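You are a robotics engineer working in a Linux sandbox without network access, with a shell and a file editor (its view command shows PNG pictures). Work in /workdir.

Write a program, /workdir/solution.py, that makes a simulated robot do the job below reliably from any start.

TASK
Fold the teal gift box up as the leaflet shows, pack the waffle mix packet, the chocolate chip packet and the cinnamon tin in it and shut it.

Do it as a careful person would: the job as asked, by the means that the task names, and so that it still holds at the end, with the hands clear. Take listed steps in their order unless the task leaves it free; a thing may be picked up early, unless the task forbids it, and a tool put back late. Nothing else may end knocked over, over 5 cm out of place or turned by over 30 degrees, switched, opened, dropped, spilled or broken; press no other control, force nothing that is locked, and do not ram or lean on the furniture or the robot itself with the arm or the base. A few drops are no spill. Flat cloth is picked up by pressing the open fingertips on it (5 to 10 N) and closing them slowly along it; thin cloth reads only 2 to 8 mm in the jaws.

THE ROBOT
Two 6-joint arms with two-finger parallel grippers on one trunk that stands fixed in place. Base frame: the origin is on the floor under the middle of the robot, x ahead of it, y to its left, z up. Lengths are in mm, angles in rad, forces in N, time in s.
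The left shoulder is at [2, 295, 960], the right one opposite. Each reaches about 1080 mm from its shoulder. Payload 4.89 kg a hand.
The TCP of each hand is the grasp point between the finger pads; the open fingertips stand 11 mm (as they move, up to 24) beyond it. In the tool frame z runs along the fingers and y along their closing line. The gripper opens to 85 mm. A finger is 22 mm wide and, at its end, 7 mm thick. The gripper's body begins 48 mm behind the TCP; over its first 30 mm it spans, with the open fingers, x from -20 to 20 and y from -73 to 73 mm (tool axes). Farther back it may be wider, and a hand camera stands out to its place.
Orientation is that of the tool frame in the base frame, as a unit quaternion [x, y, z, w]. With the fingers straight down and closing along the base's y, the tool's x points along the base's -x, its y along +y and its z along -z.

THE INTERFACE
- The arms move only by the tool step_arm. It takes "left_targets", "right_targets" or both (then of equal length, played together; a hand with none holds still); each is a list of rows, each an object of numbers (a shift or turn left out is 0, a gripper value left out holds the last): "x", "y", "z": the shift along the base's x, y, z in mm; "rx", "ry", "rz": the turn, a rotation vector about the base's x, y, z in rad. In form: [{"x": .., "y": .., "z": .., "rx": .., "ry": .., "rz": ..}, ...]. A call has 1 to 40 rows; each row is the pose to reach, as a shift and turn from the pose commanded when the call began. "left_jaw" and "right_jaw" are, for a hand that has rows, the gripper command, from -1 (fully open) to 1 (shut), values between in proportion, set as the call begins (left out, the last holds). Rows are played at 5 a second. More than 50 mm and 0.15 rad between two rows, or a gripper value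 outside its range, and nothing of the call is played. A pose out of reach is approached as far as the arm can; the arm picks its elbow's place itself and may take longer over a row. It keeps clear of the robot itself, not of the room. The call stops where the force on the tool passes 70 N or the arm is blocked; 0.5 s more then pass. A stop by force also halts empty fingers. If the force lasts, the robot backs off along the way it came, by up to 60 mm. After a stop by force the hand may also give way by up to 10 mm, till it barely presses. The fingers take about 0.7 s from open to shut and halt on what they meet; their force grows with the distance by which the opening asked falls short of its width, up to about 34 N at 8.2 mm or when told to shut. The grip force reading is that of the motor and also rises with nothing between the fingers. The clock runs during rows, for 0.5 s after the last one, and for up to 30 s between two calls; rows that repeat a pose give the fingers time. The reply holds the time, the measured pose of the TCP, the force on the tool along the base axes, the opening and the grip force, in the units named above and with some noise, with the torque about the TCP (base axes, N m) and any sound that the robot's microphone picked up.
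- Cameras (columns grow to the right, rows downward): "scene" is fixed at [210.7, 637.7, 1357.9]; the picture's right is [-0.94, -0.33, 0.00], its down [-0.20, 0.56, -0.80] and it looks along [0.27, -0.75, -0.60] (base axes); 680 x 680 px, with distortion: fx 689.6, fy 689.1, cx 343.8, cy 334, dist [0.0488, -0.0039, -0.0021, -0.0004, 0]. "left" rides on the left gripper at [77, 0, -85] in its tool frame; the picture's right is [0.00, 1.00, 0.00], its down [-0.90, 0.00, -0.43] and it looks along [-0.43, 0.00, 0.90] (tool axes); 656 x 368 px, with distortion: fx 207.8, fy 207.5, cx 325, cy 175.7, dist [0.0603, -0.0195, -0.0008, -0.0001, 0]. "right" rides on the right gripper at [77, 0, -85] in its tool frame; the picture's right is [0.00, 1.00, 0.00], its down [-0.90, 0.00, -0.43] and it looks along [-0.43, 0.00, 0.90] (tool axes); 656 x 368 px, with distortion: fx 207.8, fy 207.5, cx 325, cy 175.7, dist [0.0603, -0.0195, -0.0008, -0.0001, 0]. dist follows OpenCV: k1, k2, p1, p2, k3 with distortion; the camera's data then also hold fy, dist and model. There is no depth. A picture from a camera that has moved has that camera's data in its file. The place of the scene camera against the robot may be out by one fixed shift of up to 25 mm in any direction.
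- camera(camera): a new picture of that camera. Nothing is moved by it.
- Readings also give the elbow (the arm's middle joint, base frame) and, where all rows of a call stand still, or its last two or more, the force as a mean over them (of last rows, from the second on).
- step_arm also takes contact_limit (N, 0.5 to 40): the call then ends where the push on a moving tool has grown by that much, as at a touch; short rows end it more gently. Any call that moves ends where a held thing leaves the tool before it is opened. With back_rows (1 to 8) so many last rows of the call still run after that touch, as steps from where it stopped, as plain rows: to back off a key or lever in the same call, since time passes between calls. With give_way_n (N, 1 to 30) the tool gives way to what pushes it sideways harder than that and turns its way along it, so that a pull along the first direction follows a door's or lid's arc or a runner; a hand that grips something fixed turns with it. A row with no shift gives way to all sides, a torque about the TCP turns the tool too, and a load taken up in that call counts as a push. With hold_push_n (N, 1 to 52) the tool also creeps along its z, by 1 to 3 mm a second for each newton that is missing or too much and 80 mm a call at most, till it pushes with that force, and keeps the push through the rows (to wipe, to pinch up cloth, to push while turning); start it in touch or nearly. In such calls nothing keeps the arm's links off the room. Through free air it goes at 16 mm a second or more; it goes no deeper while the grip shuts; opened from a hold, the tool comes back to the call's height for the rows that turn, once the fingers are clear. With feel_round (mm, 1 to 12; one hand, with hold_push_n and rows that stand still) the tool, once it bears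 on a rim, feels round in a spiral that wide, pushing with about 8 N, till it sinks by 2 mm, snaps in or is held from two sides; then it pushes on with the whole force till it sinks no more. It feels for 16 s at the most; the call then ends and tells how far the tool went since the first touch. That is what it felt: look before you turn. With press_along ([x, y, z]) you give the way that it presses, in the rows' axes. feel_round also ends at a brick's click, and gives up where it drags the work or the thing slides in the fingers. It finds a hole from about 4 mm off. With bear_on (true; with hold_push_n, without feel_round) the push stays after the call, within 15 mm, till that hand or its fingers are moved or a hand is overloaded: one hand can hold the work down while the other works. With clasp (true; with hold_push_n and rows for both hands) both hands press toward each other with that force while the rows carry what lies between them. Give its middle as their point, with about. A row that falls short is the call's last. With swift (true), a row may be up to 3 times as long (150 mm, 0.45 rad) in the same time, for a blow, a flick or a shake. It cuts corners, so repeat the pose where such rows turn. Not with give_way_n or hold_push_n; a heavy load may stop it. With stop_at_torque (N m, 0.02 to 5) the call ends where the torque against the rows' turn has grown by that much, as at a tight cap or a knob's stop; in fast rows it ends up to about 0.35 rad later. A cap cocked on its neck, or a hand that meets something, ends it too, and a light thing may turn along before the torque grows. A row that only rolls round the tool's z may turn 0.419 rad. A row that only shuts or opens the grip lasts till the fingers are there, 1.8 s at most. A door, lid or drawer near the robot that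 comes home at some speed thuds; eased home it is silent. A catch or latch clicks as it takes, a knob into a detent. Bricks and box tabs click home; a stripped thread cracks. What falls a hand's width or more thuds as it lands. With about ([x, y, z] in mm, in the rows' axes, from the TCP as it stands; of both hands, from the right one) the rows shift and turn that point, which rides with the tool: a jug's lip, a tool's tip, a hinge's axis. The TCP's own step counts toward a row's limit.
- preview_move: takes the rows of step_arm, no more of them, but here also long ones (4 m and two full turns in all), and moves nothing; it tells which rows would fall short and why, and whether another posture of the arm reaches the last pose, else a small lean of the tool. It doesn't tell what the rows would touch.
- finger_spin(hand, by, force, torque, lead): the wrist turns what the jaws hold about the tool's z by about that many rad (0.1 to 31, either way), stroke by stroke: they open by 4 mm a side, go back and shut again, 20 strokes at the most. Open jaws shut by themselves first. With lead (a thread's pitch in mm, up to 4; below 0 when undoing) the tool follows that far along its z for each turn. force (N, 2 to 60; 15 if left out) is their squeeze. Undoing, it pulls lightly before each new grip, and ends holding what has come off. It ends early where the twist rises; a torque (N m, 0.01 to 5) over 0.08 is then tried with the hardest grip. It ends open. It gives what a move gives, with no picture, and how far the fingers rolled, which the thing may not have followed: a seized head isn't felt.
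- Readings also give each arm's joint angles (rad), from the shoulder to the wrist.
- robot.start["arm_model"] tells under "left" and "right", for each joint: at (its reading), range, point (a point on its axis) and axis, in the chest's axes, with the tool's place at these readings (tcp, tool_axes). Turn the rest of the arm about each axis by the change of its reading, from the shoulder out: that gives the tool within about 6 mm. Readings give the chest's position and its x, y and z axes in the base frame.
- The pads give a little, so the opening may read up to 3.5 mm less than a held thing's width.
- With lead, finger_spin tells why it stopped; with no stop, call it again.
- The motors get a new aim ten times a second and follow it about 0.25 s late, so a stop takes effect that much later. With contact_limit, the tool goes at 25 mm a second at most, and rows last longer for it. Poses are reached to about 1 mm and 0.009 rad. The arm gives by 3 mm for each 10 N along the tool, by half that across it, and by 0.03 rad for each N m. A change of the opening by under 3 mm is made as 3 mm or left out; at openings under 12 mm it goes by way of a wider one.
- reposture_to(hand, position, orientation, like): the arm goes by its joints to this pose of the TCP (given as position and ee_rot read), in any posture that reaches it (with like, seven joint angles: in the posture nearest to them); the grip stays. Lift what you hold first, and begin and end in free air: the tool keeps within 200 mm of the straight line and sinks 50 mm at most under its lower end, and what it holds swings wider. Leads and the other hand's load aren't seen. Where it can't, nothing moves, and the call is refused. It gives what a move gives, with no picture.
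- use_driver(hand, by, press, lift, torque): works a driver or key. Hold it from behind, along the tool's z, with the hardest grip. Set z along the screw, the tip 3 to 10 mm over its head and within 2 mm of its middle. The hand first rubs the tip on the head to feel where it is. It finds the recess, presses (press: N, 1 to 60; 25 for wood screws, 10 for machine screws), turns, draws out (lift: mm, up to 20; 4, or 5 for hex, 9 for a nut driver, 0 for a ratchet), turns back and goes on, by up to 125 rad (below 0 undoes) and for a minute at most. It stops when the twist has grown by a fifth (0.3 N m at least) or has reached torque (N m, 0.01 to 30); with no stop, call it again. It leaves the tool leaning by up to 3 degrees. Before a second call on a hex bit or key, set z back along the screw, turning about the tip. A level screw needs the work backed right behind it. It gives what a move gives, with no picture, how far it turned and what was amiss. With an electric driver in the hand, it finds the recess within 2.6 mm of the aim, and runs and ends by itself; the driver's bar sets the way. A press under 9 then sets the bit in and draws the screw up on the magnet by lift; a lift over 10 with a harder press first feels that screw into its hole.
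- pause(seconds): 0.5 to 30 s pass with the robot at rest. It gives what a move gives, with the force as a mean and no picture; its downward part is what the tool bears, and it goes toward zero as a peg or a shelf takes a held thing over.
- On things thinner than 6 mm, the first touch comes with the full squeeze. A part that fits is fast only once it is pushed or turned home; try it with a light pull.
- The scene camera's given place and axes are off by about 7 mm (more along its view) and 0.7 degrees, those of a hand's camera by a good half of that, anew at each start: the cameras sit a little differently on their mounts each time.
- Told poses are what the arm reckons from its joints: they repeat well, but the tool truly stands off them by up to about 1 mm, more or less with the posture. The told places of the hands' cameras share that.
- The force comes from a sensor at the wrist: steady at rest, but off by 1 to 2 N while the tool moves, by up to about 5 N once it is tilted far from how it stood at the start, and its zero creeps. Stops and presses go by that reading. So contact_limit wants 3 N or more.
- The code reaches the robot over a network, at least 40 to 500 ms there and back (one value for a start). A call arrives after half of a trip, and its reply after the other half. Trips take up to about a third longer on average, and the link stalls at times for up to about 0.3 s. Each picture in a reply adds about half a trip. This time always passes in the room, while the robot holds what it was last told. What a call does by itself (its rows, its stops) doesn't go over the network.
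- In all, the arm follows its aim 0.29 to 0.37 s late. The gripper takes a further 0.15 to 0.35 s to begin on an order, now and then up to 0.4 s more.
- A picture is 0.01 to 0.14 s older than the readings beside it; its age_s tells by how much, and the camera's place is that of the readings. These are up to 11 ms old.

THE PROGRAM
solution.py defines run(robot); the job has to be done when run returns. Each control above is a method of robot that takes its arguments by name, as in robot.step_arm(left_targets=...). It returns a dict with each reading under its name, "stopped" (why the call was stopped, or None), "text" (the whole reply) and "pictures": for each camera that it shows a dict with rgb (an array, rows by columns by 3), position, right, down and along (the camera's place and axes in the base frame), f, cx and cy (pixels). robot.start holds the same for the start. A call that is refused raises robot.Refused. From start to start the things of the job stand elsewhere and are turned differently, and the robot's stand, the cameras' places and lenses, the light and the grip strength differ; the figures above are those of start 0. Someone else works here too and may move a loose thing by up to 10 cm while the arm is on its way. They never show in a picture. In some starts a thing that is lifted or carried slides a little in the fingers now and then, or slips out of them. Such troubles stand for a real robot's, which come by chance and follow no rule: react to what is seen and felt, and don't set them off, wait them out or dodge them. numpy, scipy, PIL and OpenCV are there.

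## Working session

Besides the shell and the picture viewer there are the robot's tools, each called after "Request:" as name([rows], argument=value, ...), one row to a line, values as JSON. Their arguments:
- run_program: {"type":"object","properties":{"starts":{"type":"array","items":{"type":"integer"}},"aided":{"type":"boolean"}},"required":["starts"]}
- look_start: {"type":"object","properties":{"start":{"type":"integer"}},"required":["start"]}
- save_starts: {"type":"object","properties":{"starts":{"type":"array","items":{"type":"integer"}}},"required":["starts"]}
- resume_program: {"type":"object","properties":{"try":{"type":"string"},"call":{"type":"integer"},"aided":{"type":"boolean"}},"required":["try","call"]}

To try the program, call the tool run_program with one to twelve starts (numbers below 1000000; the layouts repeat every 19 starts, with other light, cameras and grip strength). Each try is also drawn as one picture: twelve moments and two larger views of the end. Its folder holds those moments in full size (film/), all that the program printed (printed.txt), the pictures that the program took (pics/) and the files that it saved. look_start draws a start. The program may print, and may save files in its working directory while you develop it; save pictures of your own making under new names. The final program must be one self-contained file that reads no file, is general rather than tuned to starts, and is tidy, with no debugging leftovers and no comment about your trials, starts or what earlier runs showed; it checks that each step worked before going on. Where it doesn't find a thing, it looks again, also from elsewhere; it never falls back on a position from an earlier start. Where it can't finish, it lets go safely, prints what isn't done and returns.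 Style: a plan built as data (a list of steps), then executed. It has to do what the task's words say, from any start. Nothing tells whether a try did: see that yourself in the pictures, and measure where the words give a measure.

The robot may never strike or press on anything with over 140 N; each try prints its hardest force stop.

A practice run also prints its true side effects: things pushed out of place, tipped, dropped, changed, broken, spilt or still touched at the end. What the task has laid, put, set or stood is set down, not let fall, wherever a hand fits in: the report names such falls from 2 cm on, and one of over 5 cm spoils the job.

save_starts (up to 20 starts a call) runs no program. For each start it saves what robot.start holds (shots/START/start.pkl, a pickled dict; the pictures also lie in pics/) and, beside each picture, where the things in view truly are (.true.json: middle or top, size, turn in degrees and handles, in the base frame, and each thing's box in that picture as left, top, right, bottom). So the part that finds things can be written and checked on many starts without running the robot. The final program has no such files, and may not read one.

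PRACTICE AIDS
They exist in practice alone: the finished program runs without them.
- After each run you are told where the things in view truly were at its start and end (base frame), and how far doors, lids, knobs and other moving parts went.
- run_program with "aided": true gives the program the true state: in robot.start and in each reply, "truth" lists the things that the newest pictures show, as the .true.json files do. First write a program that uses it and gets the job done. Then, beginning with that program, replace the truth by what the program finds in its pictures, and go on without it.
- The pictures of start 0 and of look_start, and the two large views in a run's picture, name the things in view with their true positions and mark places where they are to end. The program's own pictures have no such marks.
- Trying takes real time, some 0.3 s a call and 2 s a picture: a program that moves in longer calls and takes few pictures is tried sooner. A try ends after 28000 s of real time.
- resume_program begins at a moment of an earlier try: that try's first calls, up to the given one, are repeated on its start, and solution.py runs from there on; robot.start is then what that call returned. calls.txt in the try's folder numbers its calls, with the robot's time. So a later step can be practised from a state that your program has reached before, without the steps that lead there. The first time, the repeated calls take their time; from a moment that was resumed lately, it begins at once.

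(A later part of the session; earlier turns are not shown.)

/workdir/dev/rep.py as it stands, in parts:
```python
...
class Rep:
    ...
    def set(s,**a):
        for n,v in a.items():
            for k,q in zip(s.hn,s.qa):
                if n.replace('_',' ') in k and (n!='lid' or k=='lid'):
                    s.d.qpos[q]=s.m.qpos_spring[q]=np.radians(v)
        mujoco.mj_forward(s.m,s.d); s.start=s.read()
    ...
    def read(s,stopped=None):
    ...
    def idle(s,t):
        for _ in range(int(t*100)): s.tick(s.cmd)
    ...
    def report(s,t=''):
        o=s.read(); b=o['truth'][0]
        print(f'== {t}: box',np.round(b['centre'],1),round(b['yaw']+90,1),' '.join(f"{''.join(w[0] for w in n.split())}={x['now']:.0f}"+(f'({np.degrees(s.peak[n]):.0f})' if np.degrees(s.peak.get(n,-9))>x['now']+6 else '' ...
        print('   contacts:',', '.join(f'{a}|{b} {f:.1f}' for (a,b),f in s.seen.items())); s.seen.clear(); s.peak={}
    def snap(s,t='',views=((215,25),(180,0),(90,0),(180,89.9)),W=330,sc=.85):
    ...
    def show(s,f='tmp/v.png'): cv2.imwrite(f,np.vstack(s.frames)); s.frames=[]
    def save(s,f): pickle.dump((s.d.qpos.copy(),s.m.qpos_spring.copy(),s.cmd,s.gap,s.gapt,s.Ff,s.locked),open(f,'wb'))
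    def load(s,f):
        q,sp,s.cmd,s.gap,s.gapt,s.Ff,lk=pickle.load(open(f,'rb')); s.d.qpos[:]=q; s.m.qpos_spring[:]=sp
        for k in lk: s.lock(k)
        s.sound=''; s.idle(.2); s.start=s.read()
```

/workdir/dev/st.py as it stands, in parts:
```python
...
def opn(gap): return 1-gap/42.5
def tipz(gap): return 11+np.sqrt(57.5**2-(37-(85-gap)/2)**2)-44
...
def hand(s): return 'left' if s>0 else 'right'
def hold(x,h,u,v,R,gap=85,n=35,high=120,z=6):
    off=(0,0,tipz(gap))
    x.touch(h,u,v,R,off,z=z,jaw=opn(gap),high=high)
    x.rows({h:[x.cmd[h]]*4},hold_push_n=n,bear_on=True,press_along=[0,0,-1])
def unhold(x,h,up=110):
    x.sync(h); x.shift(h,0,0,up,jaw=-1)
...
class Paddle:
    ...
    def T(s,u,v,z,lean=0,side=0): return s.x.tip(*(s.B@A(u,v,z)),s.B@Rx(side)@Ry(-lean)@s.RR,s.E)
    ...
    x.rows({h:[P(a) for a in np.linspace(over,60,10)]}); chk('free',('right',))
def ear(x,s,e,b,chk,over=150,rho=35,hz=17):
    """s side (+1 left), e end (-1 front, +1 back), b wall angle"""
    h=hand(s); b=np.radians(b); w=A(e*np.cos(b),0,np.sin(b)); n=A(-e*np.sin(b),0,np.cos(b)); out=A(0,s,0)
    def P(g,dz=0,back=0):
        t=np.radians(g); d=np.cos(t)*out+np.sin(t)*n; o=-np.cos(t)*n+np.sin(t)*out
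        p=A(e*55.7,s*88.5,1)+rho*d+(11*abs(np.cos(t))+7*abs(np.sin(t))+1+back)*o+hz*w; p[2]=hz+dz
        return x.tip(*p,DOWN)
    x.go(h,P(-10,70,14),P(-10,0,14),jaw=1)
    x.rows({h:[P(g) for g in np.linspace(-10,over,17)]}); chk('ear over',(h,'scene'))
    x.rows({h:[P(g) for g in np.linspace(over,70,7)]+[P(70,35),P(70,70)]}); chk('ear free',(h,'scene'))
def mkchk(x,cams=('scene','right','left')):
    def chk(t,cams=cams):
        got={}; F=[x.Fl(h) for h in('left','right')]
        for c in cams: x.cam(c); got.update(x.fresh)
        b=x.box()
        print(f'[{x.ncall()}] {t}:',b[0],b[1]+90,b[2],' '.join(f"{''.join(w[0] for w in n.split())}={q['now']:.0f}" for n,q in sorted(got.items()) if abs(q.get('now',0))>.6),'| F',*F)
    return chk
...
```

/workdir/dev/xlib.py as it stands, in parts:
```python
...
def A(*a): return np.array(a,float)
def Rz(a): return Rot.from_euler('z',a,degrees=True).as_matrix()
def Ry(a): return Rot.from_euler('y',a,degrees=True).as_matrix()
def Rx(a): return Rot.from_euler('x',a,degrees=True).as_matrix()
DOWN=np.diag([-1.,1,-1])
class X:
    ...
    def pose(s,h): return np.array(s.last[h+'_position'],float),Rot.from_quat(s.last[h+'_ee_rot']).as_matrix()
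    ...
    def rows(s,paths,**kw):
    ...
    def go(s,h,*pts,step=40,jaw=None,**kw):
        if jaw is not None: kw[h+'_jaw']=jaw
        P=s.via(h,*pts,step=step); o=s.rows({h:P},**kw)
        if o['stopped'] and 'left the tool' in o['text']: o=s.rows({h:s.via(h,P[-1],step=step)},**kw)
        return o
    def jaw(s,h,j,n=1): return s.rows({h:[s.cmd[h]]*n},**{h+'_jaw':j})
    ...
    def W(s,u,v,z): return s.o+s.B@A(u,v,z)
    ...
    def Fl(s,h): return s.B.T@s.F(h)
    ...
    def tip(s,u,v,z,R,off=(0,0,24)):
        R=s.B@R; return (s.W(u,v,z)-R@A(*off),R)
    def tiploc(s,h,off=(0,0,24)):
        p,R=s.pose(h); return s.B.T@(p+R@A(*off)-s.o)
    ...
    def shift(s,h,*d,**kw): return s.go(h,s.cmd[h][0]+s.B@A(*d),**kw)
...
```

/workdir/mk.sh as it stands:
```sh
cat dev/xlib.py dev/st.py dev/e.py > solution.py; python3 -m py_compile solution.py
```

```bash
cd /workdir; sed -n 90,175p dev/rep.py | cut -c1-200 | grep -n "def " ; cat >> dev/st.py <<'E'
def ori(a=0,c=0,roll=0): return Rx(-c)@Ry(a)@Rz(roll)@DOWN
def about(x,pose,pt,Rl):
    Rw=x.B@Rl@x.B.T; c=x.W(*pt); return (c+Rw@(pose[0]-c),Rw@pose[1])
def face(R,d,gap):
    """tool offset of the inner-face tip of the finger that lies toward d"""
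    return A(0,np.sign(R[:,1]@A(*d))*gap/2,tipz(gap))
def grip_front(x,s,V=40):
    h=hand(s); R=ori(0,0,-90*s)
    x.go(h,x.tip(-60,s*V,130,R),x.tip(-60,s*V,70,R),jaw=opn(50))
    x.go(h,x.tip(-58,s*V,35,R),x.tip(-55.7,s*V,24,R),step=20)
    x.jaw(h,1)
def lidpt(b,l,d,n=0):
    b,a=np.radians(b),np.radians(b+l)
    return A(55.7+58.2*np.cos(b)+d*np.cos(a)+n*np.sin(a),.9+58.2*np.sin(b)+d*np.sin(a)-n*np.cos(a))
def lidpose(x,b,l,V,roll,d=97):
    u,z=lidpt(b,l,d); return x.tip(u,V,z,ori(90-b-l,0,roll))
E
cat > dev/e.py <<'E'
def run(robot):
    x=X(robot); x.o=A(407,39,740); x.B=Rz(5); chk=mkchk(x); h='right'; V=-50
    x.shift(h,-15,-20,90); x.go(h,x.tip(0,-200,200,ori(0,0,90)),x.tip(270,-120,130,ori(28,0,90)))
    unhold(x,'left',110)
    grip_front(x,1); chk('grip')
    p0=x.cmd['left']; T=lambda t:about(x,p0,(0,137.5,3.3),Rx(-t))
    x.rows({'left':[T(t) for t in(3,6,9,12,14)]}); chk('tilt')
    print({n:q.get('centre') for n,q in x.fresh.items() if 'tuck' in n or 'wing' in n})
    def P(u,z,a,gap=85): R=ori(a,0,90); return x.tip(u,V,z,R,face(R,(1,0,0),gap))
    x.go(h,P(292,50,28),P(284,9,28),step=20,jaw=-1); x.go(h,P(262,9,28),P(250,22,30),step=10); chk('under',(h,'scene'))
    x.rows({'left':[T(t) for t in(10,6,3,0)]}); x.jaw('left',opn(50)); x.shift('left',0,0,90); chk('free',(h,'scene'))
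    hold(x,'left',0,178,ori(0,10,-90),gap=70,n=30)
    x.go(h,P(235,50,32),P(205,88,33),P(*lidpt(35,22,109,1),33),step=15); chk('up',(h,'scene'))
    p,R=lidpose(x,35,22,V,90)
    for g in(55,30,10):
        x.rows({h:[(p-x.B@A(np.sin(np.radians(57)),0,-np.cos(np.radians(57)))*g/2,R)]*2},right_jaw=opn(g))
    x.rows({h:[(p,R)]*4},right_jaw=1); chk('gripped',(h,'scene'))
    L=lambda b:np.interp(b,[35,90,146],[22,-10,-28])
    for b0,b1 in((35,90),(90,146),(146,86)):
        x.rows({h:[lidpose(x,b,L(b),V,90) for b in np.linspace(b0,b1,12)]}); chk(f'b {b1}')
E
sh mk.sh
```

```text
21:    def read(s,stopped=None):
26:        def thing(n,b): R=b.xmat.reshape(3,3); return dict(name=n,centre=list(b.xpos*1e3),yaw=np.degrees(np.arctan2(R[1,0],R[0,0])),tilt=np.degrees(np.arccos(min(1,R[2,2]))))
30:    def idle(s,t):
32:    def pause(s,seconds): s.idle(min(seconds,.5)); return s.read()
33:    def camera(s,camera): return dict(s.read(),pictures={camera:{}})
34:    def step_arm(s,left_targets=None,right_targets=None,left_jaw=None,right_jaw=None,contact_limit=None,hold_push_n=None,bear_on=False,press_along=None):
56:    def report(s,t=''):
60:    def snap(s,t='',views=((215,25),(180,0),(90,0),(180,89.9)),W=330,sc=.85):
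81:    def show(s,f='tmp/v.png'): cv2.imwrite(f,np.vstack(s.frames)); s.frames=[]
82:    def save(s,f): pickle.dump((s.d.qpos.copy(),s.m.qpos_spring.copy(),s.cmd,s.gap,s.gapt,s.Ff,s.locked),open(f,'wb'))
83:    def load(s,f):
```

Request:
resume_program(try="018_start8", call=27, aided=true)

```text
start 8: the program ran to its end; ended at 108 s after 46 calls; force stops 0; side effects: gift lid is still touched; gift flap is still touched; gift left inner is still touched; picture: runs/020_start8/film.png
truly, at the start (base frame, mm): teal gift box middle [405.0, 39.0, 741.0], turned -86.0 degrees; waffle mix packet middle [589.0, 263.0, 749.0], turned -18.0 degrees; teal gift box inside top [409.0, 39.0, 742.0], turned -86.0 degrees; chocolate chip packet middle [505.0, -200.0, 748.0], turned -164.0 degrees; cinnamon tin middle [644.0, -166.0, 748.0], turned -155.0 degrees; teal gift box right inner wall middle [419.0, -143.0, 741.0], turned to 0.0 degrees (shut 90.0, open 0.0); tomato slice middle [580.0, 390.0, 752.0], turned -87.0 degrees; teal gift box left lid wing middle [567.0, 156.0, 741.0], turned to 0.0 degrees (shut 90.0, open 0.0); teal gift box right wall top middle [417.0, -112.0, 741.0], turned to 0.0 degrees (shut 90.0, open 0.0); teal gift box right back ear middle [497.0, -67.0, 741.0], turned to 0.0 degrees (shut 90.0, open 0.0); gift box leaflet middle [827.0, 50.0, 873.0], turned -91.0 degrees; teal gift box right outer wall middle [414.0, -81.0, 741.0], turned to -0.0 degrees (shut 90.0, open 0.0); teal gift box right lid wing middle [583.0, -52.0, 741.0], turned to 0.0 degrees (shut 90.0, open 0.0); sausage patty middle [498.0, 391.0, 753.0], turned -87.0 degrees; teal gift box tuck flap middle [654.0, 58.0, 741.0], turned to -0.0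 degrees (shut 90.0, open 0.0); teal gift box left back ear middle [479.0, 158.0, 741.0], turned to 0.0 degrees (shut 90.0, open 0.0)
truly, at the end (base frame, mm): teal gift box middle [403.0, 39.0, 741.0], turned -85.0 degrees; waffle mix packet middle [589.0, 263.0, 749.0], turned -18.0 degrees; teal gift box inside top [407.0, 40.0, 742.0], turned -85.0 degrees; chocolate chip packet middle [505.0, -200.0, 748.0], turned -164.0 degrees; cinnamon tin middle [644.0, -166.0, 748.0], turned -155.0 degrees; teal gift box left inner wall middle [389.0, 221.0, 741.0], turned to 0.4 degrees (shut 90.0, open 0.0); teal gift box left wall top middle [391.0, 190.0, 741.0], turned to -0.3 degrees (shut 90.0, open 0.0); teal gift box tuck flap middle [492.0, 46.0, 921.0], turned to -15.8 degrees (shut 90.0, open 0.0); teal gift box left outer wall middle [394.0, 159.0, 741.0], turned to -0.1 degrees (shut 90.0, open 0.0); teal gift box lid middle [491.0, 46.0, 841.0], turned to 42.3 degrees (shut 90.0, open 0.0); teal gift box right lid wing middle [499.0, -58.0, 843.0], turned to 0.0 degrees (shut 90.0, open 0.0); teal gift box left front ear middle [331.0, 147.0, 768.0], turned to -3.9 degrees (shut 90.0, open 0.0); teal gift box left back ear middle [467.0, 158.0, 763.0], turned to 1.3 degrees (shut 90.0, open 0.0); teal gift box left lid wing middle [482.0, 150.0, 843.0], turned to 1.3 degrees (shut 90.0, open 0.0); teal gift box back wall middle [477.0, 45.0, 764.0], turned to 51.9 degrees (shut 90.0, open 0.0); teal gift box right back ear middle [485.0, -68.0, 763.0], turned to 0.0 degrees (shut 90.0, open 0.0)
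truly, parts that move: teal gift box right inner wall turns from 90 (shut) to 0 (open) degrees: 0 at the start, 0 to 0 on the way, -0 at the end; teal gift box left lid wing turns from 90 (shut) to 0 (open) degrees: 0 at the start, 0 to 1.3 on the way, 1.3 at the end; teal gift box right wall top turns from 90 (shut) to 0 (open) degrees: 0 at the start, 0 to 0 on the way, -0 at the end; teal gift box right back ear turns from 90 (shut) to 0 (open) degrees: 0 at the start, 0 to 0 on the way, 0 at the end; teal gift box right outer wall turns from 90 (shut) to 0 (open) degrees: -0 at the start, -0 to -0 on the way, 0 at the end; teal gift box right lid wing turns from 90 (shut) to 0 (open) degrees: 0 at the start, 0 to 0 on the way, 0 at the end; teal gift box tuck flap turns from 90 (shut) to 0 (open) degrees: -0 at the start, -26.8 to 2.8 on the way, -15.8 at the end; teal gift box left back ear turns from 90 (shut) to 0 (open) degrees: 0 at the start, 0 to 2.4 on the way, 1.3 at the end
  resync right 1 [ 1.3  0.7 -1. ]
  resync left 3 [-1.9  1.3 -3.2]
[9] grip: [0. 0. 1.] 5.0 0 fw=90 lfe=-4 rfe=-4 | F [-0.6  0.4  0.6] [-0.1  0.2  0.2]
[13] tilt: [ 0.3  3.  34. ] 5.0 14 fw=89 lbe=2 lfe=-4 liw=3 low=6 lwt=3 rfe=-4 | F [-0.5  0.1 -0.3] [0.2 0.1 0.2]
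{'right lid wing': [586.0, -44.0, 798.0], 'tuck flap': [656.0, 63.0, 772.0]}
[17] under: [-1.7  3.2 34. ] 4.0 14 bw=2 fw=90 lfe=-4 liw=3 low=6 lwt=3 l=3 rfe=-4 tf=1 | F [-4.2  1.5 -0.2] [ 3.7 -0.   0.5]
[22] free: [-1.   0.1  7. ] 5.0 6 bw=3 fw=78 lfe=-4 llw=1 low=1 lwt=1 l=3 rfe=-4 tf=1 | F [-0.6  0.5 -0.4] [-0.4  0.5 -0.1]
[28] up: [-4.   0.3  1. ] 5.0 0 bw=20 lbe=1 lfe=-4 llw=1 l=42 tf=3 | F [-2.6  1.  29.3] [ 0.4  0.1 -0.3]
  resync right 29 [-1.1 -0.9  0.8]
[34] gripped: [-4.   0.3  1. ] 5.0 0 bw=20 lbe=1 lfe=-4 llw=1 l=42 tf=-5 | F [-3.1  1.2 29.6] [0.7 1.1 0.4]
[38] b 90: [-4.   0.3  1. ] 4.0 0 bw=55 lbe=1 lfe=-4 llw=1 l=41 tf=-16 | F [-2.9  1.6 29.2] [2.5 1.1 1.7]
[42] b 146: [-4.   0.3  2. ] 4.0 0 fw=78 lbe=1 lfe=-4 liw=1 llw=1 low=-2 l=54 rfe=-4 tf=-27 | F [-2.7  0.9 29.2] [-0.2  1.3  2.5]
[46] b 86: [-4.   0.3  1. ] 5.0 0 bw=52 lbe=1 lfe=-4 llw=1 l=42 tf=-16 | F [-3.6  0.7 29.8] [ 0.4 -0.1  2.1]
```

View /workdir/runs/020_start8/film.png

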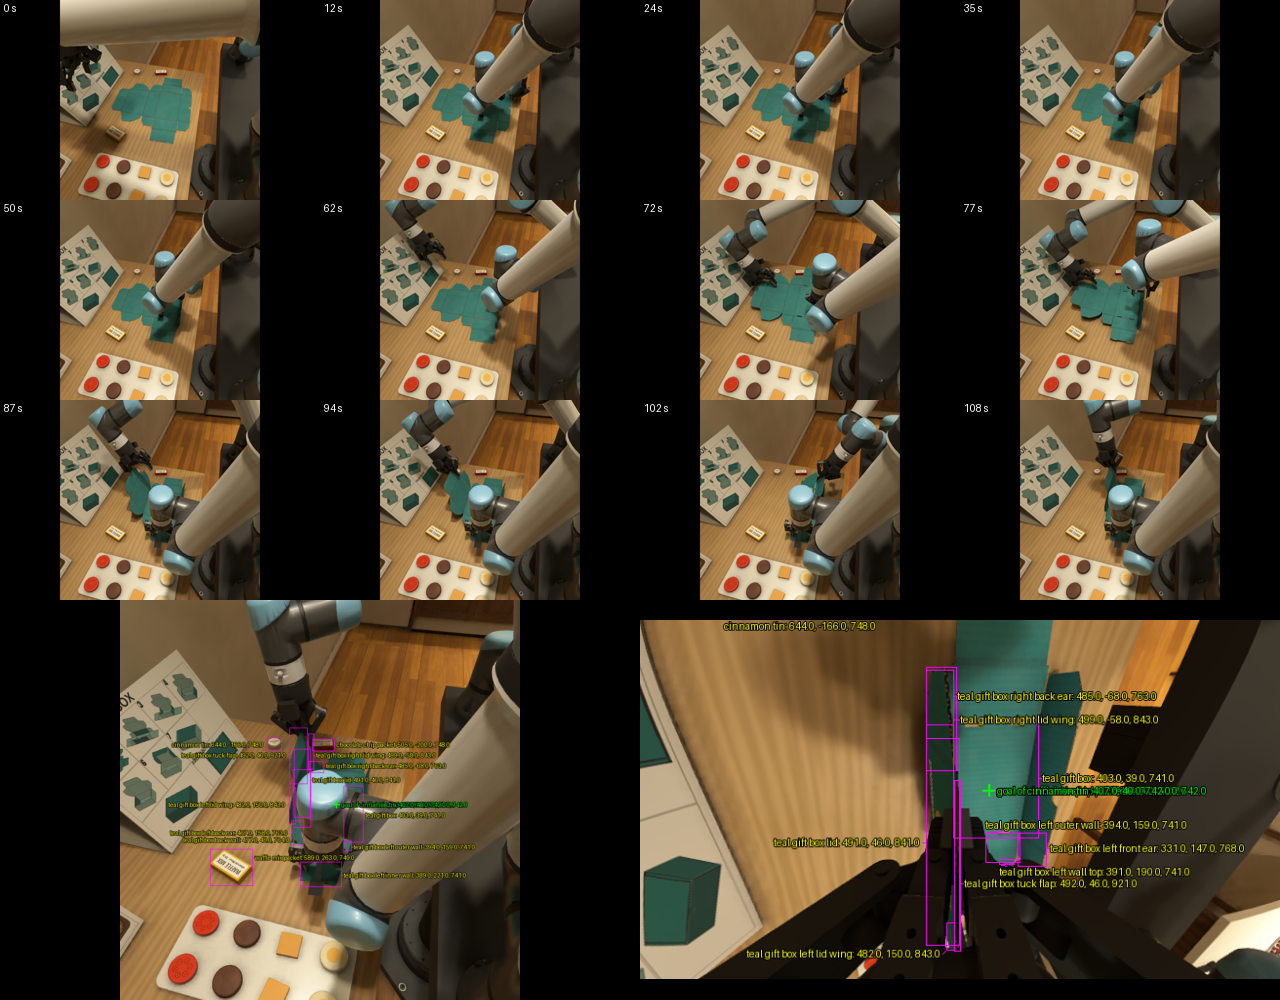

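```bash
cd /workdir; ls runs/020_start8/pics runs/020_start8/film
```

```text
runs/020_start8/film:
00_0s.png
01_12s.png
02_24s.png
03_35s.png
04_50s.png
05_62s.png
06_72s.png
07_77s.png
08_87s.png
09_94s.png
10_102s.png
11_108s.png

runs/020_start8/pics:
035_right.json
035_right.png
044_scene.json
044_scene.png
045_right.json
045_right.png
046_left.json
046_left.png
048_scene.json
048_scene.png
049_right.json
049_right.png
050_left.json
050_left.png
054_right.json
054_right.png
055_scene.json
055_scene.png
059_right.json
059_right.png
061_scene.json
061_scene.png
067_right.json
067_right.png
068_scene.json
068_scene.png
074_right.json
074_right.png
075_scene.json
075_scene.png
077_scene.json
077_scene.png
078_right.json
078_right.png
079_left.json
079_left.png
081_scene.json
081_scene.png
082_right.json
082_right.png
083_left.json
083_left.png
085_scene.json
085_scene.png
086_right.json
086_right.png
087_left.json
087_left.png
```

```bash
cd /workdir
sed -n 90,175p dev/rep.py | cut -c1-260
```

```text
            s.gap[h]+=np.clip(s.gapt[h]-s.gap[h],-1.2,1.2)
            d.ctrl[8*i:8*i+8]=(np.arcsin(37/57.5)-np.arcsin((37-(85-s.gap[h])/2)/57.5))*np.array([1,1,1,0,1,1,1,0])
        mujoco.mj_step(m,d,10)
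        for i in range(d.ncon):
            c=d.contact[i]; a,b=s.gn[c.geom1],s.gn[c.geom2]
            if '.' in a or '.' in b:
                mujoco.mj_contactForce(m,d,i,f); w=c.frame.reshape(3,3).T@f[:3]
                if '.' in b: F[b.split('.')[0]]+=w
                if '.' in a: F[a.split('.')[0]]-=w
                if f[0]>.02: k=tuple(sorted((a,b),key=lambda t:'.' not in t)); s.seen[k]=max(s.seen.get(k,0),f[0])
        for h in F: s.Ff[h]+=.08*(F[h]-s.Ff[h])
        q=d.qpos[s.qa]; r=m.qpos_spring[s.qa]; y=np.radians(14); fr=s.frac
        up=fr*(q-y); dn=q+y+np.abs(r)*(1-fr)/fr*.5
        new=np.where((up>r)&(q>r+y),np.minimum(up,q-y),np.where(q<r-y-np.abs(r)*.3,np.maximum(r-.65*(r-y-np.abs(r)*.3-q)*.1,fr*(q+y)),r))
        for k,n in enumerate(s.hn):
            s.peak[n]=max(s.peak.get(n,-9),q[k])
            if not(n.split()[0] in s.locked and 'wall' in n): m.qpos_spring[s.qa[k]]=new[k]
        for side in('left','right'):
            a=[np.degrees(q[s.hn.index(side+n)]) for n in(' outer wall',' wall top',' inner wall')]
            if side not in s.locked and abs(a[0]-90)<4 and a[1]+a[2]>177: s.lock(side)
    def read(s,stopped=None):
        d=s.d; o={'stopped':stopped,'clock':d.time,'text':('sound: '+s.sound) if s.sound else 'clock'}; s.sound=''
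        for h in s.cmd:
            b=d.body(h); o[h+'_position']=list(b.xpos*1e3); o[h+'_ee_rot']=list(b.xquat[[1,2,3,0]]); o[h+'_ft_force']=o[h+'_mean force']=list(s.Ff[h])
            o[h+'_finger_gap']=85-2*(37-57.5*np.sin(np.arcsin(37/57.5)-(d.joint(h+'p0').qpos[0]+d.joint(h+'m0').qpos[0])/2)); o[h+'_gripper_force']=0
        def thing(n,b): R=b.xmat.reshape(3,3); return dict(name=n,centre=list(b.xpos*1e3),yaw=np.degrees(np.arctan2(R[1,0],R[0,0])),tilt=np.degrees(np.arccos(min(1,R[2,2]))))
        t=thing('teal gift box',d.body('floor')); t['yaw']-=90
        o['truth']=[t]+[dict(name='teal gift box '+n,now=round(np.degrees(d.qpos[q]),1)) for n,q in zip(s.hn,s.qa)]+[thing(n,d.body(n.replace(' ','_'))) for n in s.items]
        return o
    def idle(s,t):
        for _ in range(int(t*100)): s.tick(s.cmd)
    def pause(s,seconds): s.idle(min(seconds,.5)); return s.read()
    def camera(s,camera): return dict(s.read(),pictures={camera:{}})
    def step_arm(s,left_targets=None,right_targets=None,left_jaw=None,right_jaw=None,contact_limit=None,hold_push_n=None,bear_on=False,press_along=None):
        rows={h:r for h,r in(('left',left_targets),('right',right_targets)) if r}
        for h,j in(('left',left_jaw),('right',right_jaw)):
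            if j is not None: s.gapt[h]=85*(1-j)/2
        c0=dict(s.cmd); F0={h:s.Ff[h].copy() for h in rows}; prev={h:np.zeros(6) for h in rows}; ex=0; stop=None
        for i in range(len(list(rows.values())[0])):
            cur={h:np.array([r[i].get(k,0) for k in('x','y','z','rx','ry','rz')]) for h,r in rows.items()}
            dist=max(np.linalg.norm((cur[h]-prev[h])[:3]) for h in rows); assert dist<=50.01
            n=max(20,int(dist/.2)) if contact_limit else 20
            for k in range(1,n+1):
                for h in rows:
                    v=prev[h]+(cur[h]-prev[h])*k/n; R=Rot.from_rotvec(v[3:]).as_matrix()@c0[h][1]
                    ax=np.array(press_along,float) if press_along else R[:,2]
                    if hold_push_n: ex+=.01*(hold_push_n+s.Ff[h]@ax)*1.5
                    s.cmd[h]=(c0[h][0]+v[:3]+ex*ax,R)
                s.tick(s.cmd)
                if contact_limit and any(np.linalg.norm(s.Ff[h]-F0[h])>contact_limit*.7 for h in rows): stop='touch'; break
                if any(np.linalg.norm(s.Ff[h])>70 for h in rows): stop='force'; break
            if stop: break
            prev=cur
        while any(abs(s.gap[h]-s.gapt[h])>.01 for h in rows): s.tick(s.cmd)
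        s.idle(.3); return s.read(stop)
    def report(s,t=''):
        o=s.read(); b=o['truth'][0]
        print(f'== {t}: box',np.round(b['centre'],1),round(b['yaw']+90,1),' '.join(f"{''.join(w[0] for w in n.split())}={x['now']:.0f}"+(f'({np.degrees(s.peak[n]):.0f})' if np.degrees(s.peak.get(n,-9))>x['now']+6 else '') for n,x in zip(s.hn,o['truth'][1:]) if
        print('   contacts:',', '.join(f'{a}|{b} {f:.1f}' for (a,b),f in s.seen.items())); s.seen.clear(); s.peak={}
    def snap(s,t='',views=((215,25),(180,0),(90,0),(180,89.9)),W=330,sc=.85):
        d=s.d; tris=[]; c0=d.body('floor').xpos*1e3+[30,0,90]
        for n,V in s.verts.items():
            b=s.m.geom(n).bodyid[0]; P=V@d.xmat[b].reshape(3,3).T+d.xpos[b]*1e3-c0; H=ConvexHull(P)
            col=np.array((60,60,200) if n.startswith('left.') else (200,110,60) if n.startswith('right.') else (60,190,220) if ('packet' in n or 'tin' in n) else (150,190,70))
            tris+=[(P[t],e[:3],col) for t,e in zip(H.simplices,H.equations)]
        out=[]
        for az,el in views:
            a,e=np.radians([az,el]); z=np.array([np.cos(a)*np.cos(e),np.sin(a)*np.cos(e),np.sin(e)]); x=np.cross([0,0,1],z); x/=np.linalg.norm(x); y=np.cross(x,z)
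            im=np.full((W,W+60,3),255,np.uint8); zb=np.full(im.shape[:2],-1e9); yy,xx=np.mgrid[:W,:W+60]
            for P,nr,col in tris:
                if nr@z<.01: continue
                q=np.c_[P@x*sc+W/2+30,P@y*sc+W/2]; x0,y0=np.maximum(q.min(0).astype(int)-1,0); x1,y1=np.maximum(q.max(0).astype(int)+2,0)
                sl=np.s_[y0:y1,x0:x1]; mk=np.zeros(zb[sl].shape,np.uint8)
                if not mk.size: continue
                cv2.fillConvexPoly(mk,np.round(q-[x0,y0]).astype(np.int32),1)
                dep=np.clip((nr@P[0]-(xx[sl]-W/2-30)/sc*(nr@x)-(yy[sl]-W/2)/sc*(nr@y))/(nr@z),(P@z).min(),(P@z).max()); k=(mk>0)&(dep>zb[sl])
                zb[sl][k]=dep[k]; im[sl][k]=np.clip(col*(.65+.4*nr@np.array([-.45,.3,.8])),0,255)
            im[np.abs(cv2.Laplacian(np.maximum(zb,-400),cv2.CV_64F))>8]=30
            cv2.putText(im,t,(3,12),0,.45,(0,0,0),1); out.append(im)
        s.frames.append(np.hstack(out))
    def show(s,f='tmp/v.png'): cv2.imwrite(f,np.vstack(s.frames)); s.frames=[]
    def save(s,f): pickle.dump((s.d.qpos.copy(),s.m.qpos_spring.copy(),s.cmd,s.gap,s.gapt,s.Ff,s.locked),open(f,'wb'))
    def load(s,f):
        q,sp,s.cmd,s.gap,s.gapt,s.Ff,lk=pickle.load(open(f,'rb')); s.d.qpos[:]=q; s.m.qpos_spring[:]=sp
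        for k in lk: s.lock(k)
        s.sound=''; s.idle(.2); s.start=s.read()
```

```bash
cd /workdir; cat >> dev/st.py <<'E'
def back(x,chk,V=-50):
    h='right'
    x.go(h,x.tip(0,-200,200,ori(0,0,90)),x.tip(270,-120,130,ori(30,0,90)))
    unhold(x,'left',110)
    grip_front(x,1)
    p0=x.cmd['left']; T=lambda t:about(x,p0,(0,137.5,3.3),Rx(-t))
    x.rows({'left':[T(t) for t in(3,6,9,12,14)]})
    R=ori(30,0,90); ax=A(.5,.866)
    def P(u,z,gap=85): return x.tip(u,V,z,R,face(R,(1,0,0),gap))
    x.go(h,P(292,50),P(284,8),step=20,jaw=-1); x.go(h,P(257,8),step=10); chk('under',(h,'scene'))
    x.rows({'left':[T(t) for t in(10,6,3,0)]})
    E=lambda a,w:P(*(lidpt(.3*a,.7*a,162,1)-w*ax))
    x.rows({h:[E(a,np.interp(a,[15,60],[38,48])) for a in np.linspace(15,57,12)]}); chk('up',(h,'scene'))
    p,R=lidpose(x,16,44,V,90,d=92); n=x.B@A(.866,0,-.5)
    for g,back in((50,8),(20,4),(8,0)):
        x.rows({h:[(p-n*g/2-R[:,2]*back,R)]*2},right_jaw=opn(g))
    chk('narrow',(h,'scene'))
    x.rows({h:[(p,R)]*4},right_jaw=1); chk('gripped',(h,'scene'))
    x.rows({h:[lidpose(x,b,np.interp(b,[16,50,90],[44,10,0]),V,90,d=92+np.interp(b,[16,90],[0,4])) for b in np.linspace(16,90,14)]}); chk('b 90')
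    x.go(h,lidpose(x,90,0,V,90,d=82),contact_limit=4,step=1.5); d=x.tiploc(h)[2]-59.1+1; print('d',d)
    x.rows({h:[lidpose(x,90,0,V,90,d=d-2.5)]*2})
    x.jaw('left',opn(50)); x.shift('left',0,0,90); chk('pressed')
    hold(x,'left',0,178,ori(0,10,-90),gap=70,n=30)
    L=lambda b:np.interp(b,[90,146],[0,-25])
    for b0,b1 in((90,146),(146,86)):
        x.rows({h:[lidpose(x,b,L(b),V,90,d=d-.5) for b in np.linspace(b0,b1,12)]}); chk(f'b {b1}')
    return d
E
cat > dev/e.py <<'E'
def run(robot):
    x=X(robot); x.o=A(407,39,740); x.B=Rz(5); chk=mkchk(x); h='right'; V=-50
    x.shift(h,-15,-20,90)
    back(x,chk)
    x.jaw(h,-1); chk('free')
E
sh mk.sh
```

```text
(no output)
```

Request:
resume_program(try="018_start8", call=27, aided=true)

```text
start 8: the program ran to its end; ended at 115 s after 49 calls; force stops 0; side effects: gift flap is still touched; gift left inner is still touched; picture: runs/021_start8/film.png
truly, at the start (base frame, mm): teal gift box middle [405.0, 39.0, 741.0], turned -86.0 degrees; waffle mix packet middle [589.0, 263.0, 749.0], turned -18.0 degrees; teal gift box inside top [409.0, 39.0, 742.0], turned -86.0 degrees; chocolate chip packet middle [505.0, -200.0, 748.0], turned -164.0 degrees; cinnamon tin middle [644.0, -166.0, 748.0], turned -155.0 degrees; teal gift box right inner wall middle [419.0, -143.0, 741.0], turned to 0.0 degrees (shut 90.0, open 0.0); tomato slice middle [580.0, 390.0, 752.0], turned -87.0 degrees; teal gift box left lid wing middle [567.0, 156.0, 741.0], turned to 0.0 degrees (shut 90.0, open 0.0); teal gift box right wall top middle [417.0, -112.0, 741.0], turned to 0.0 degrees (shut 90.0, open 0.0); teal gift box right back ear middle [497.0, -67.0, 741.0], turned to 0.0 degrees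 (shut 90.0, open 0.0); gift box leaflet middle [827.0, 50.0, 873.0], turned -91.0 degrees; teal gift box right outer wall middle [414.0, -81.0, 741.0], turned to -0.0 degrees (shut 90.0, open 0.0); teal gift box right lid wing middle [583.0, -52.0, 741.0], turned to 0.0 degrees (shut 90.0, open 0.0); sausage patty middle [498.0, 391.0, 753.0], turned -87.0 degrees; teal gift box tuck flap middle [654.0, 58.0, 741.0], turned to -0.0 degrees (shut 90.0, open 0.0); teal gift box left back ear middle [479.0, 158.0, 741.0], turned to 0.0 degrees (shut 90.0, open 0.0)
truly, at the end (base frame, mm): teal gift box middle [379.0, 36.0, 741.0], turned -85.0 degrees; waffle mix packet middle [589.0, 263.0, 749.0], turned -18.0 degrees; teal gift box inside top [383.0, 36.0, 742.0], turned -85.0 degrees; chocolate chip packet middle [505.0, -200.0, 748.0], turned -164.0 degrees; cinnamon tin middle [644.0, -166.0, 748.0], turned -155.0 degrees; teal gift box left inner wall middle [363.0, 217.0, 741.0], turned to 0.1 degrees (shut 90.0, open 0.0); teal gift box left wall top middle [366.0, 186.0, 741.0], turned to -0.1 degrees (shut 90.0, open 0.0); teal gift box tuck flap middle [510.0, 47.0, 914.0], turned to -2.7 degrees (shut 90.0, open 0.0); teal gift box left outer wall middle [368.0, 155.0, 741.0], turned to -0.0 degrees (shut 90.0, open 0.0); teal gift box left back ear middle [443.0, 155.0, 762.0], turned to 1.3 degrees (shut 90.0, open 0.0); teal gift box lid middle [488.0, 45.0, 837.0], turned to 26.7 degrees (shut 90.0, open 0.0); teal gift box right lid wing middle [498.0, -58.0, 839.0], turned to 0.0 degrees (shut 90.0, open 0.0); teal gift box left front ear middle [306.0, 143.0, 767.0], turned to -3.8 degrees (shut 90.0, open 0.0); teal gift box left lid wing middle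 [479.0, 149.0, 839.0], turned to 1.3 degrees (shut 90.0, open 0.0); teal gift box back wall middle [454.0, 42.0, 763.0], turned to 48.0 degrees (shut 90.0, open 0.0); teal gift box right back ear middle [463.0, -70.0, 761.0], turned to 0.0 degrees (shut 90.0, open 0.0)
truly, parts that move: teal gift box right inner wall turns from 90 (shut) to 0 (open) degrees: 0 at the start, 0 to 0 on the way, -0 at the end; teal gift box left lid wing turns from 90 (shut) to 0 (open) degrees: 0 at the start, 0 to 1.3 on the way, 1.3 at the end; teal gift box right wall top turns from 90 (shut) to 0 (open) degrees: 0 at the start, 0 to 0 on the way, -0 at the end; teal gift box right back ear turns from 90 (shut) to 0 (open) degrees: 0 at the start, 0 to 0 on the way, 0 at the end; teal gift box right outer wall turns from 90 (shut) to 0 (open) degrees: -0 at the start, -0 to -0 on the way, 0 at the end; teal gift box right lid wing turns from 90 (shut) to 0 (open) degrees: 0 at the start, 0 to 0 on the way, 0 at the end; teal gift box tuck flap turns from 90 (shut) to 0 (open) degrees: -0 at the start, -17.8 to 3.9 on the way, -2.7 at the end; teal gift box left back ear turns from 90 (shut) to 0 (open) degrees: 0 at the start, 0 to 2.4 on the way, 1.3 at the end
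  resync right 1 [ 1.5  1.  -1.1]
  resync right 2 [-0.9 -1.3  0.3]
  resync left 3 [-2.2  1.1 -2.4]
[11] under: [ 0.3  3.  34. ] 5.0 14 fw=89 lfe=-4 liw=3 low=6 lwt=3 rfe=-4 | F [0.4 1.  0.2] [-0.2  0.4  0.1]
[15] up: [0. 0. 2.] 5.0 1 bw=11 fw=91 lbe=1 lfe=-4 liw=1 low=1 lwt=1 l=46 rfe=-4 tf=4 | F [-1.6  0.2 -0.6] [1.3 0.6 0.9]
[20] narrow: [0. 0. 4.] 5.0 3 bw=9 fw=93 lfe=-4 liw=1 lwt=1 l=49 rfe=-4 tf=-2 | F [-1.8  0.9  0.1] [1.1 0.3 1. ]
[23] gripped: [0. 0. 4.] 5.0 2 bw=9 fw=93 lfe=-4 liw=1 lwt=1 l=49 rfe=-4 tf=-2 | F [-1.4  0.5  0.3] [0.9 0.1 0.3]
[27] b 90: [-0.1 -1.   4. ] 5.0 3 bw=82 fw=93 lbe=1 lfe=-4 llw=1 lwt=1 l=7 rfe=-4 tf=-3 | F [-2.9  1.8  0.2] [ 3.4 -2.   0.6]
d 91.40124793635522
[34] pressed: [-28.2  -0.5   3. ] 5.0 2 bw=62 fw=78 lbe=1 lfe=-4 llw=1 lwt=1 l=26 | F [-0.2 -0.1  0.1] [ 0.2 -0.2 -0.1]
[41] b 146: [-28.2  -0.5   1. ] 5.0 0 fw=78 lbe=1 lfe=-4 llw=1 l=54 rfe=-4 tf=-18 | F [-4.7 -2.6 29.7] [ 0.4 -3.   9.7]
[45] b 86: [-28.2  -0.5   8. ] 5.0 0 bw=59 lbe=1 lfe=-4 liw=4 llw=1 low=-7 lwt=3 l=26 tf=-1 | F [-4.6 -2.5 29.7] [-0.1  0.1 -0.8]
[49] free: [-28.2  -0.5   1. ] 5.0 0 bw=48 lbe=1 lfe=-4 llw=1 l=27 tf=-3 | F [-4.9 -2.5 30. ] [ 0.3 -0.4  0.4]
```

```bash
cd /workdir
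python3 - <<'E'
s=open('dev/st.py').read()
i=s.index("    x.rows({h:[lidpose(x,b,np.interp(b,[16,50,90]")
s=s[:i]+'''    x.jaw('left',opn(50)); x.shift('left',0,0,90)
    hold(x,'left',0,178,ori(0,10,-90),gap=70,n=30); chk('held')
    x.rows({h:[lidpose(x,b,np.interp(b,[16,50,90],[44,10,0]),V,90,d=91) for b in np.linspace(16,90,14)]}); chk('b 90')
    x.rows({h:[x.cmd[h]]*4},hold_push_n=6); d=x.tiploc(h)[2]-59.1; print('d',d,x.Fl(h))
    L=lambda b:np.interp(b,[90,110,146],[0,-15,-28])
    for b0,b1 in((90,120),(120,146),(146,86)):
        x.rows({h:[lidpose(x,b,L(b),V,90,d=d-1.5) for b in np.linspace(b0,b1,8)]}); chk(f'b {b1}')
    return d
'''
open('dev/st.py','w').write(s)
E
sh mk.sh
```

```text
(no output)
```

Request:
resume_program(try="018_start8", call=27, aided=true)

```text
start 8: the program ran to its end; ended at 114 s after 52 calls; force stops 0; side effects: gift flap is still touched; gift left inner is still touched; picture: runs/022_start8/film.png
truly, at the start (base frame, mm): teal gift box middle [405.0, 39.0, 741.0], turned -86.0 degrees; waffle mix packet middle [589.0, 263.0, 749.0], turned -18.0 degrees; teal gift box inside top [409.0, 39.0, 742.0], turned -86.0 degrees; chocolate chip packet middle [505.0, -200.0, 748.0], turned -164.0 degrees; cinnamon tin middle [644.0, -166.0, 748.0], turned -155.0 degrees; teal gift box right inner wall middle [419.0, -143.0, 741.0], turned to 0.0 degrees (shut 90.0, open 0.0); tomato slice middle [580.0, 390.0, 752.0], turned -87.0 degrees; teal gift box left lid wing middle [567.0, 156.0, 741.0], turned to 0.0 degrees (shut 90.0, open 0.0); teal gift box right wall top middle [417.0, -112.0, 741.0], turned to 0.0 degrees (shut 90.0, open 0.0); teal gift box right back ear middle [497.0, -67.0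, 741.0], turned to 0.0 degrees (shut 90.0, open 0.0); gift box leaflet middle [827.0, 50.0, 873.0], turned -91.0 degrees; teal gift box right outer wall middle [414.0, -81.0, 741.0], turned to -0.0 degrees (shut 90.0, open 0.0); teal gift box right lid wing middle [583.0, -52.0, 741.0], turned to 0.0 degrees (shut 90.0, open 0.0); sausage patty middle [498.0, 391.0, 753.0], turned -87.0 degrees; teal gift box tuck flap middle [654.0, 58.0, 741.0], turned to -0.0 degrees (shut 90.0, open 0.0); teal gift box left back ear middle [479.0, 158.0, 741.0], turned to 0.0 degrees (shut 90.0, open 0.0)
truly, at the end (base frame, mm): teal gift box middle [407.0, 38.0, 741.0], turned -85.0 degrees; waffle mix packet middle [589.0, 263.0, 749.0], turned -18.0 degrees; teal gift box inside top [411.0, 39.0, 742.0], turned -85.0 degrees; chocolate chip packet middle [505.0, -200.0, 748.0], turned -164.0 degrees; cinnamon tin middle [644.0, -166.0, 748.0], turned -155.0 degrees; teal gift box left inner wall middle [391.0, 220.0, 741.0], turned to 0.4 degrees (shut 90.0, open 0.0); teal gift box left wall top middle [394.0, 189.0, 741.0], turned to -0.3 degrees (shut 90.0, open 0.0); teal gift box tuck flap middle [503.0, 47.0, 930.0], turned to -0.0 degrees (shut 90.0, open 0.0); teal gift box left outer wall middle [396.0, 158.0, 741.0], turned to -0.1 degrees (shut 90.0, open 0.0); teal gift box lid middle [485.0, 45.0, 852.0], turned to -2.3 degrees (shut 90.0, open 0.0); teal gift box right lid wing middle [495.0, -58.0, 853.0], turned to 0.0 degrees (shut 90.0, open 0.0); teal gift box left back ear middle [458.0, 156.0, 768.0], turned to -1.1 degrees (shut 90.0, open 0.0); teal gift box left front ear middle [334.0, 146.0, 768.0], turned to -3.8 degrees (shut 90.0, open 0.0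); teal gift box left lid wing middle [476.0, 149.0, 853.0], turned to 1.3 degrees (shut 90.0, open 0.0); teal gift box back wall middle [468.0, 44.0, 770.0], turned to 79.4 degrees (shut 90.0, open 0.0); teal gift box right back ear middle [478.0, -69.0, 768.0], turned to -1.1 degrees (shut 90.0, open 0.0)
truly, parts that move: teal gift box right inner wall turns from 90 (shut) to 0 (open) degrees: 0 at the start, 0 to 0 on the way, -0 at the end; teal gift box left lid wing turns from 90 (shut) to 0 (open) degrees: 0 at the start, 0 to 1.3 on the way, 1.3 at the end; teal gift box right wall top turns from 90 (shut) to 0 (open) degrees: 0 at the start, 0 to 0 on the way, -0 at the end; teal gift box right back ear turns from 90 (shut) to 0 (open) degrees: 0 at the start, -1.1 to 0 on the way, -1.1 at the end; teal gift box right outer wall turns from 90 (shut) to 0 (open) degrees: -0 at the start, -0 to -0 on the way, 0 at the end; teal gift box right lid wing turns from 90 (shut) to 0 (open) degrees: 0 at the start, 0 to 0 on the way, 0 at the end; teal gift box tuck flap turns from 90 (shut) to 0 (open) degrees: -0 at the start, -2.5 to 3.9 on the way, -0 at the end; teal gift box left back ear turns from 90 (shut) to 0 (open) degrees: 0 at the start, -7.8 to 2.4 on the way, -1.1 at the end
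  resync right 1 [ 1.5  1.  -1.1]
  resync right 2 [-0.9 -1.3  0.3]
  resync left 3 [-2.2  1.1 -2.4]
[11] under: [ 0.3  3.  34. ] 5.0 14 fw=89 lfe=-4 liw=3 low=6 lwt=3 rfe=-4 | F [0.4 1.  0.2] [-0.2  0.4  0.1]
[15] up: [0. 0. 2.] 5.0 1 bw=11 fw=91 lbe=1 lfe=-4 liw=1 low=1 lwt=1 l=46 rfe=-4 tf=4 | F [-1.6  0.2 -0.6] [1.3 0.6 0.9]
[20] narrow: [0. 0. 4.] 5.0 3 bw=9 fw=93 lfe=-4 liw=1 lwt=1 l=49 rfe=-4 tf=-2 | F [-1.8  0.9  0.1] [1.1 0.3 1. ]
[23] gripped: [0. 0. 4.] 5.0 2 bw=9 fw=92 lfe=-4 liw=1 lwt=1 l=49 rfe=-4 tf=-2 | F [-1.2  0.4  0.2] [ 0.7 -0.3  0.3]
[31] held: [-0.1 -1.   5. ] 5.0 0 bw=12 lbe=1 lfe=-4 liw=2 llw=1 low=-4 lwt=2 l=48 tf=-1 | F [-2.4 -1.8 28. ] [-0.1  0.2  0.4]
[35] b 90: [-1.1 -0.9  1. ] 5.0 0 bw=84 lbe=1 lfe=-4 llw=1 l=8 tf=-2 | F [-3.8 -1.6 30.2] [ 3.2 -0.6 -0.1]
d 90.30215984881062 [ 3.2 -3.6  5.7]
[40] b 120: [-1.1 -0.9  1. ] 5.0 0 bw=120 fw=78 lbe=1 lfe=-4 l=-19 | F [-3.8 -1.5 30. ] [-0.9 -2.2  7.7]
[44] b 146: [-1.1 -0.9  1. ] 5.0 0 bw=145 fw=78 lbe=-8 lfe=-4 l=-27 rfe=-4 tf=-1 | F [-3.8 -1.8 30.1] [-3.7 -1.9 11. ]
[48] b 86: [-0.1 -1.   1. ] 5.0 0 bw=88 lbe=-1 lfe=-4 l=-3 rbe=-1 | F [-3.9 -2.3 31.1] [ 0.4 -0.6  8.4]
  resync right 49 [ 0.3 -0.3  2.4]
[52] free: [-0.1 -1.   1. ] 5.0 0 bw=79 lbe=-1 lfe=-4 llw=1 l=-2 rbe=-1 | F [-3.3 -1.5 30.5] [ 0.1 -0.2  0.4]
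```

```bash
cd /workdir
tail -8 runs/022_start8/calls.txt
python3 - <<'E'
s=open('dev/st.py').read()
i=s.index("def ear("); j=s.index("def mkchk")
s=s[:i]+s[j:]+'''def ear(x,s,e,b,chk,over=162,rho=33,hz=24):
    """s side (+1 left), e end (-1 front, +1 back), b wall angle"""
    h=hand(s); b=np.radians(b); w=A(e*np.cos(b),0,np.sin(b)); n=A(-e*np.sin(b),0,np.cos(b)); out=A(0,s,0)
    def P(g,dz=0,back=0):
        t=np.radians(g); d=np.cos(t)*out+np.sin(t)*n; o=-np.cos(t)*n+np.sin(t)*out
        p=A(e*55.7,s*88.5,1)+rho*d+(10*abs(np.cos(t))+10*abs(np.sin(t))+1+back)*o+hz*w; p[2]=hz+dz
        return x.tip(*p,ori(-10,s*np.interp(g,[20,110],[22,8])) if e>0 else ori(0,s*8))
    if e>0: x.go(h,x.tip(30,s*175,100,ori(-10,s*22)),x.tip(70,s*175,hz+5,ori(-10,s*22)),P(-10,0,14),jaw=1)
    else: x.go(h,P(-10,70,14),P(-10,0,14),jaw=1)
    x.rows({h:[P(g) for g in np.linspace(-10,over,18)]}); chk('ear over',(h,'scene'))
    up=P(80); x.rows({h:[P(g) for g in np.linspace(over,80,7)]+[(up[0]-up[1][:,2]*k,up[1]) for k in(35,70)]}); chk('ear free',(h,'scene'))
'''
open('dev/st.py','w').write(s)
E
cat > dev/r.py <<'E'
import sys; sys.path.insert(0,'dev')
exec(open('dev/xlib.py').read()); exec(open('dev/st.py').read())
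from rep import *
def mk(**k):
    r=Rep(frac=.585,kk=.45,dens=.7,**k); x=X(r); x.o=A(400,0,740); x.B=np.eye(3)
    def chk(t,c=None,snap=True):
        r.report(t)
        if snap: r.snap(t)
    return r,x,chk
def resume(r,x,f): r.load(f); x.last=r.start; x.cmd=dict(r.cmd)
E
cat > tmp/a.py <<'E'
exec(open('dev/r.py').read())
r,x,chk=mk(); r.set(front_wall=78,back_wall=83,lid=-2); r.idle(.5)
x.go('right',lidpose(x,80,-2,-50,90,d=200),lidpose(x,80,-2,-50,90,d=92),jaw=opn(50)); x.jaw('right',1)
x.go('right',lidpose(x,84,-20,-50,90,d=91)); r.report('held')
ear(x,1,-1,76,chk); ear(x,1,1,84,chk); r.save('tmp/s1.pkl'); r.show()
E
time python3 tmp/a.py
```

```text
72 109.2 s step_arm
73 109.5 s camera
74 109.8 s camera
75 110.2 s camera
76 112.7 s step_arm
77 113.0 s camera
78 113.3 s camera
79 113.7 s camera
== held: box [399.2  -0.  740.8] 0.0 fw=78 bw=66(83) l=-14(-2) tf=-2
   contacts: right.padm|tuck_flap 0.1, right.heelm|tuck_flap 0.1, right.couplerm|tuck_flap 0.0
== ear over: box [433.7 -23.7 740.8] -4.5 fw=78(88) bw=70 l=-11 tf=-1 lfe=4(22)
   contacts: left.padm|left_front_ear 0.3, left.backm|left_front_ear 0.3, right.couplerm|tuck_flap 0.1, left.heelp|left_front_ear 0.1, left.backm|front_wall 0.2, left.padm|front_wall 0.3
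== ear free: box [436.4 -22.  740.8] -6.1 fw=78(84) bw=70 l=-11 tf=-1 lfe=4
   contacts: left.padm|front_wall 0.2, right.couplerm|tuck_flap 0.0, left.padm|left_front_ear 0.2, left.backm|front_wall 0.2, left.backm|left_front_ear 0.2
== ear over: box [436.4 -22.  740.8] -6.1 fw=78 bw=70 l=-11 tf=-1 lfe=4
   contacts: 
== ear free: box [436.4 -22.  740.8] -6.1 fw=78 bw=70 l=-11 tf=-1 lfe=4
   contacts: 
real	0m4.061s
user	0m4.018s
sys	0m0.092s
```

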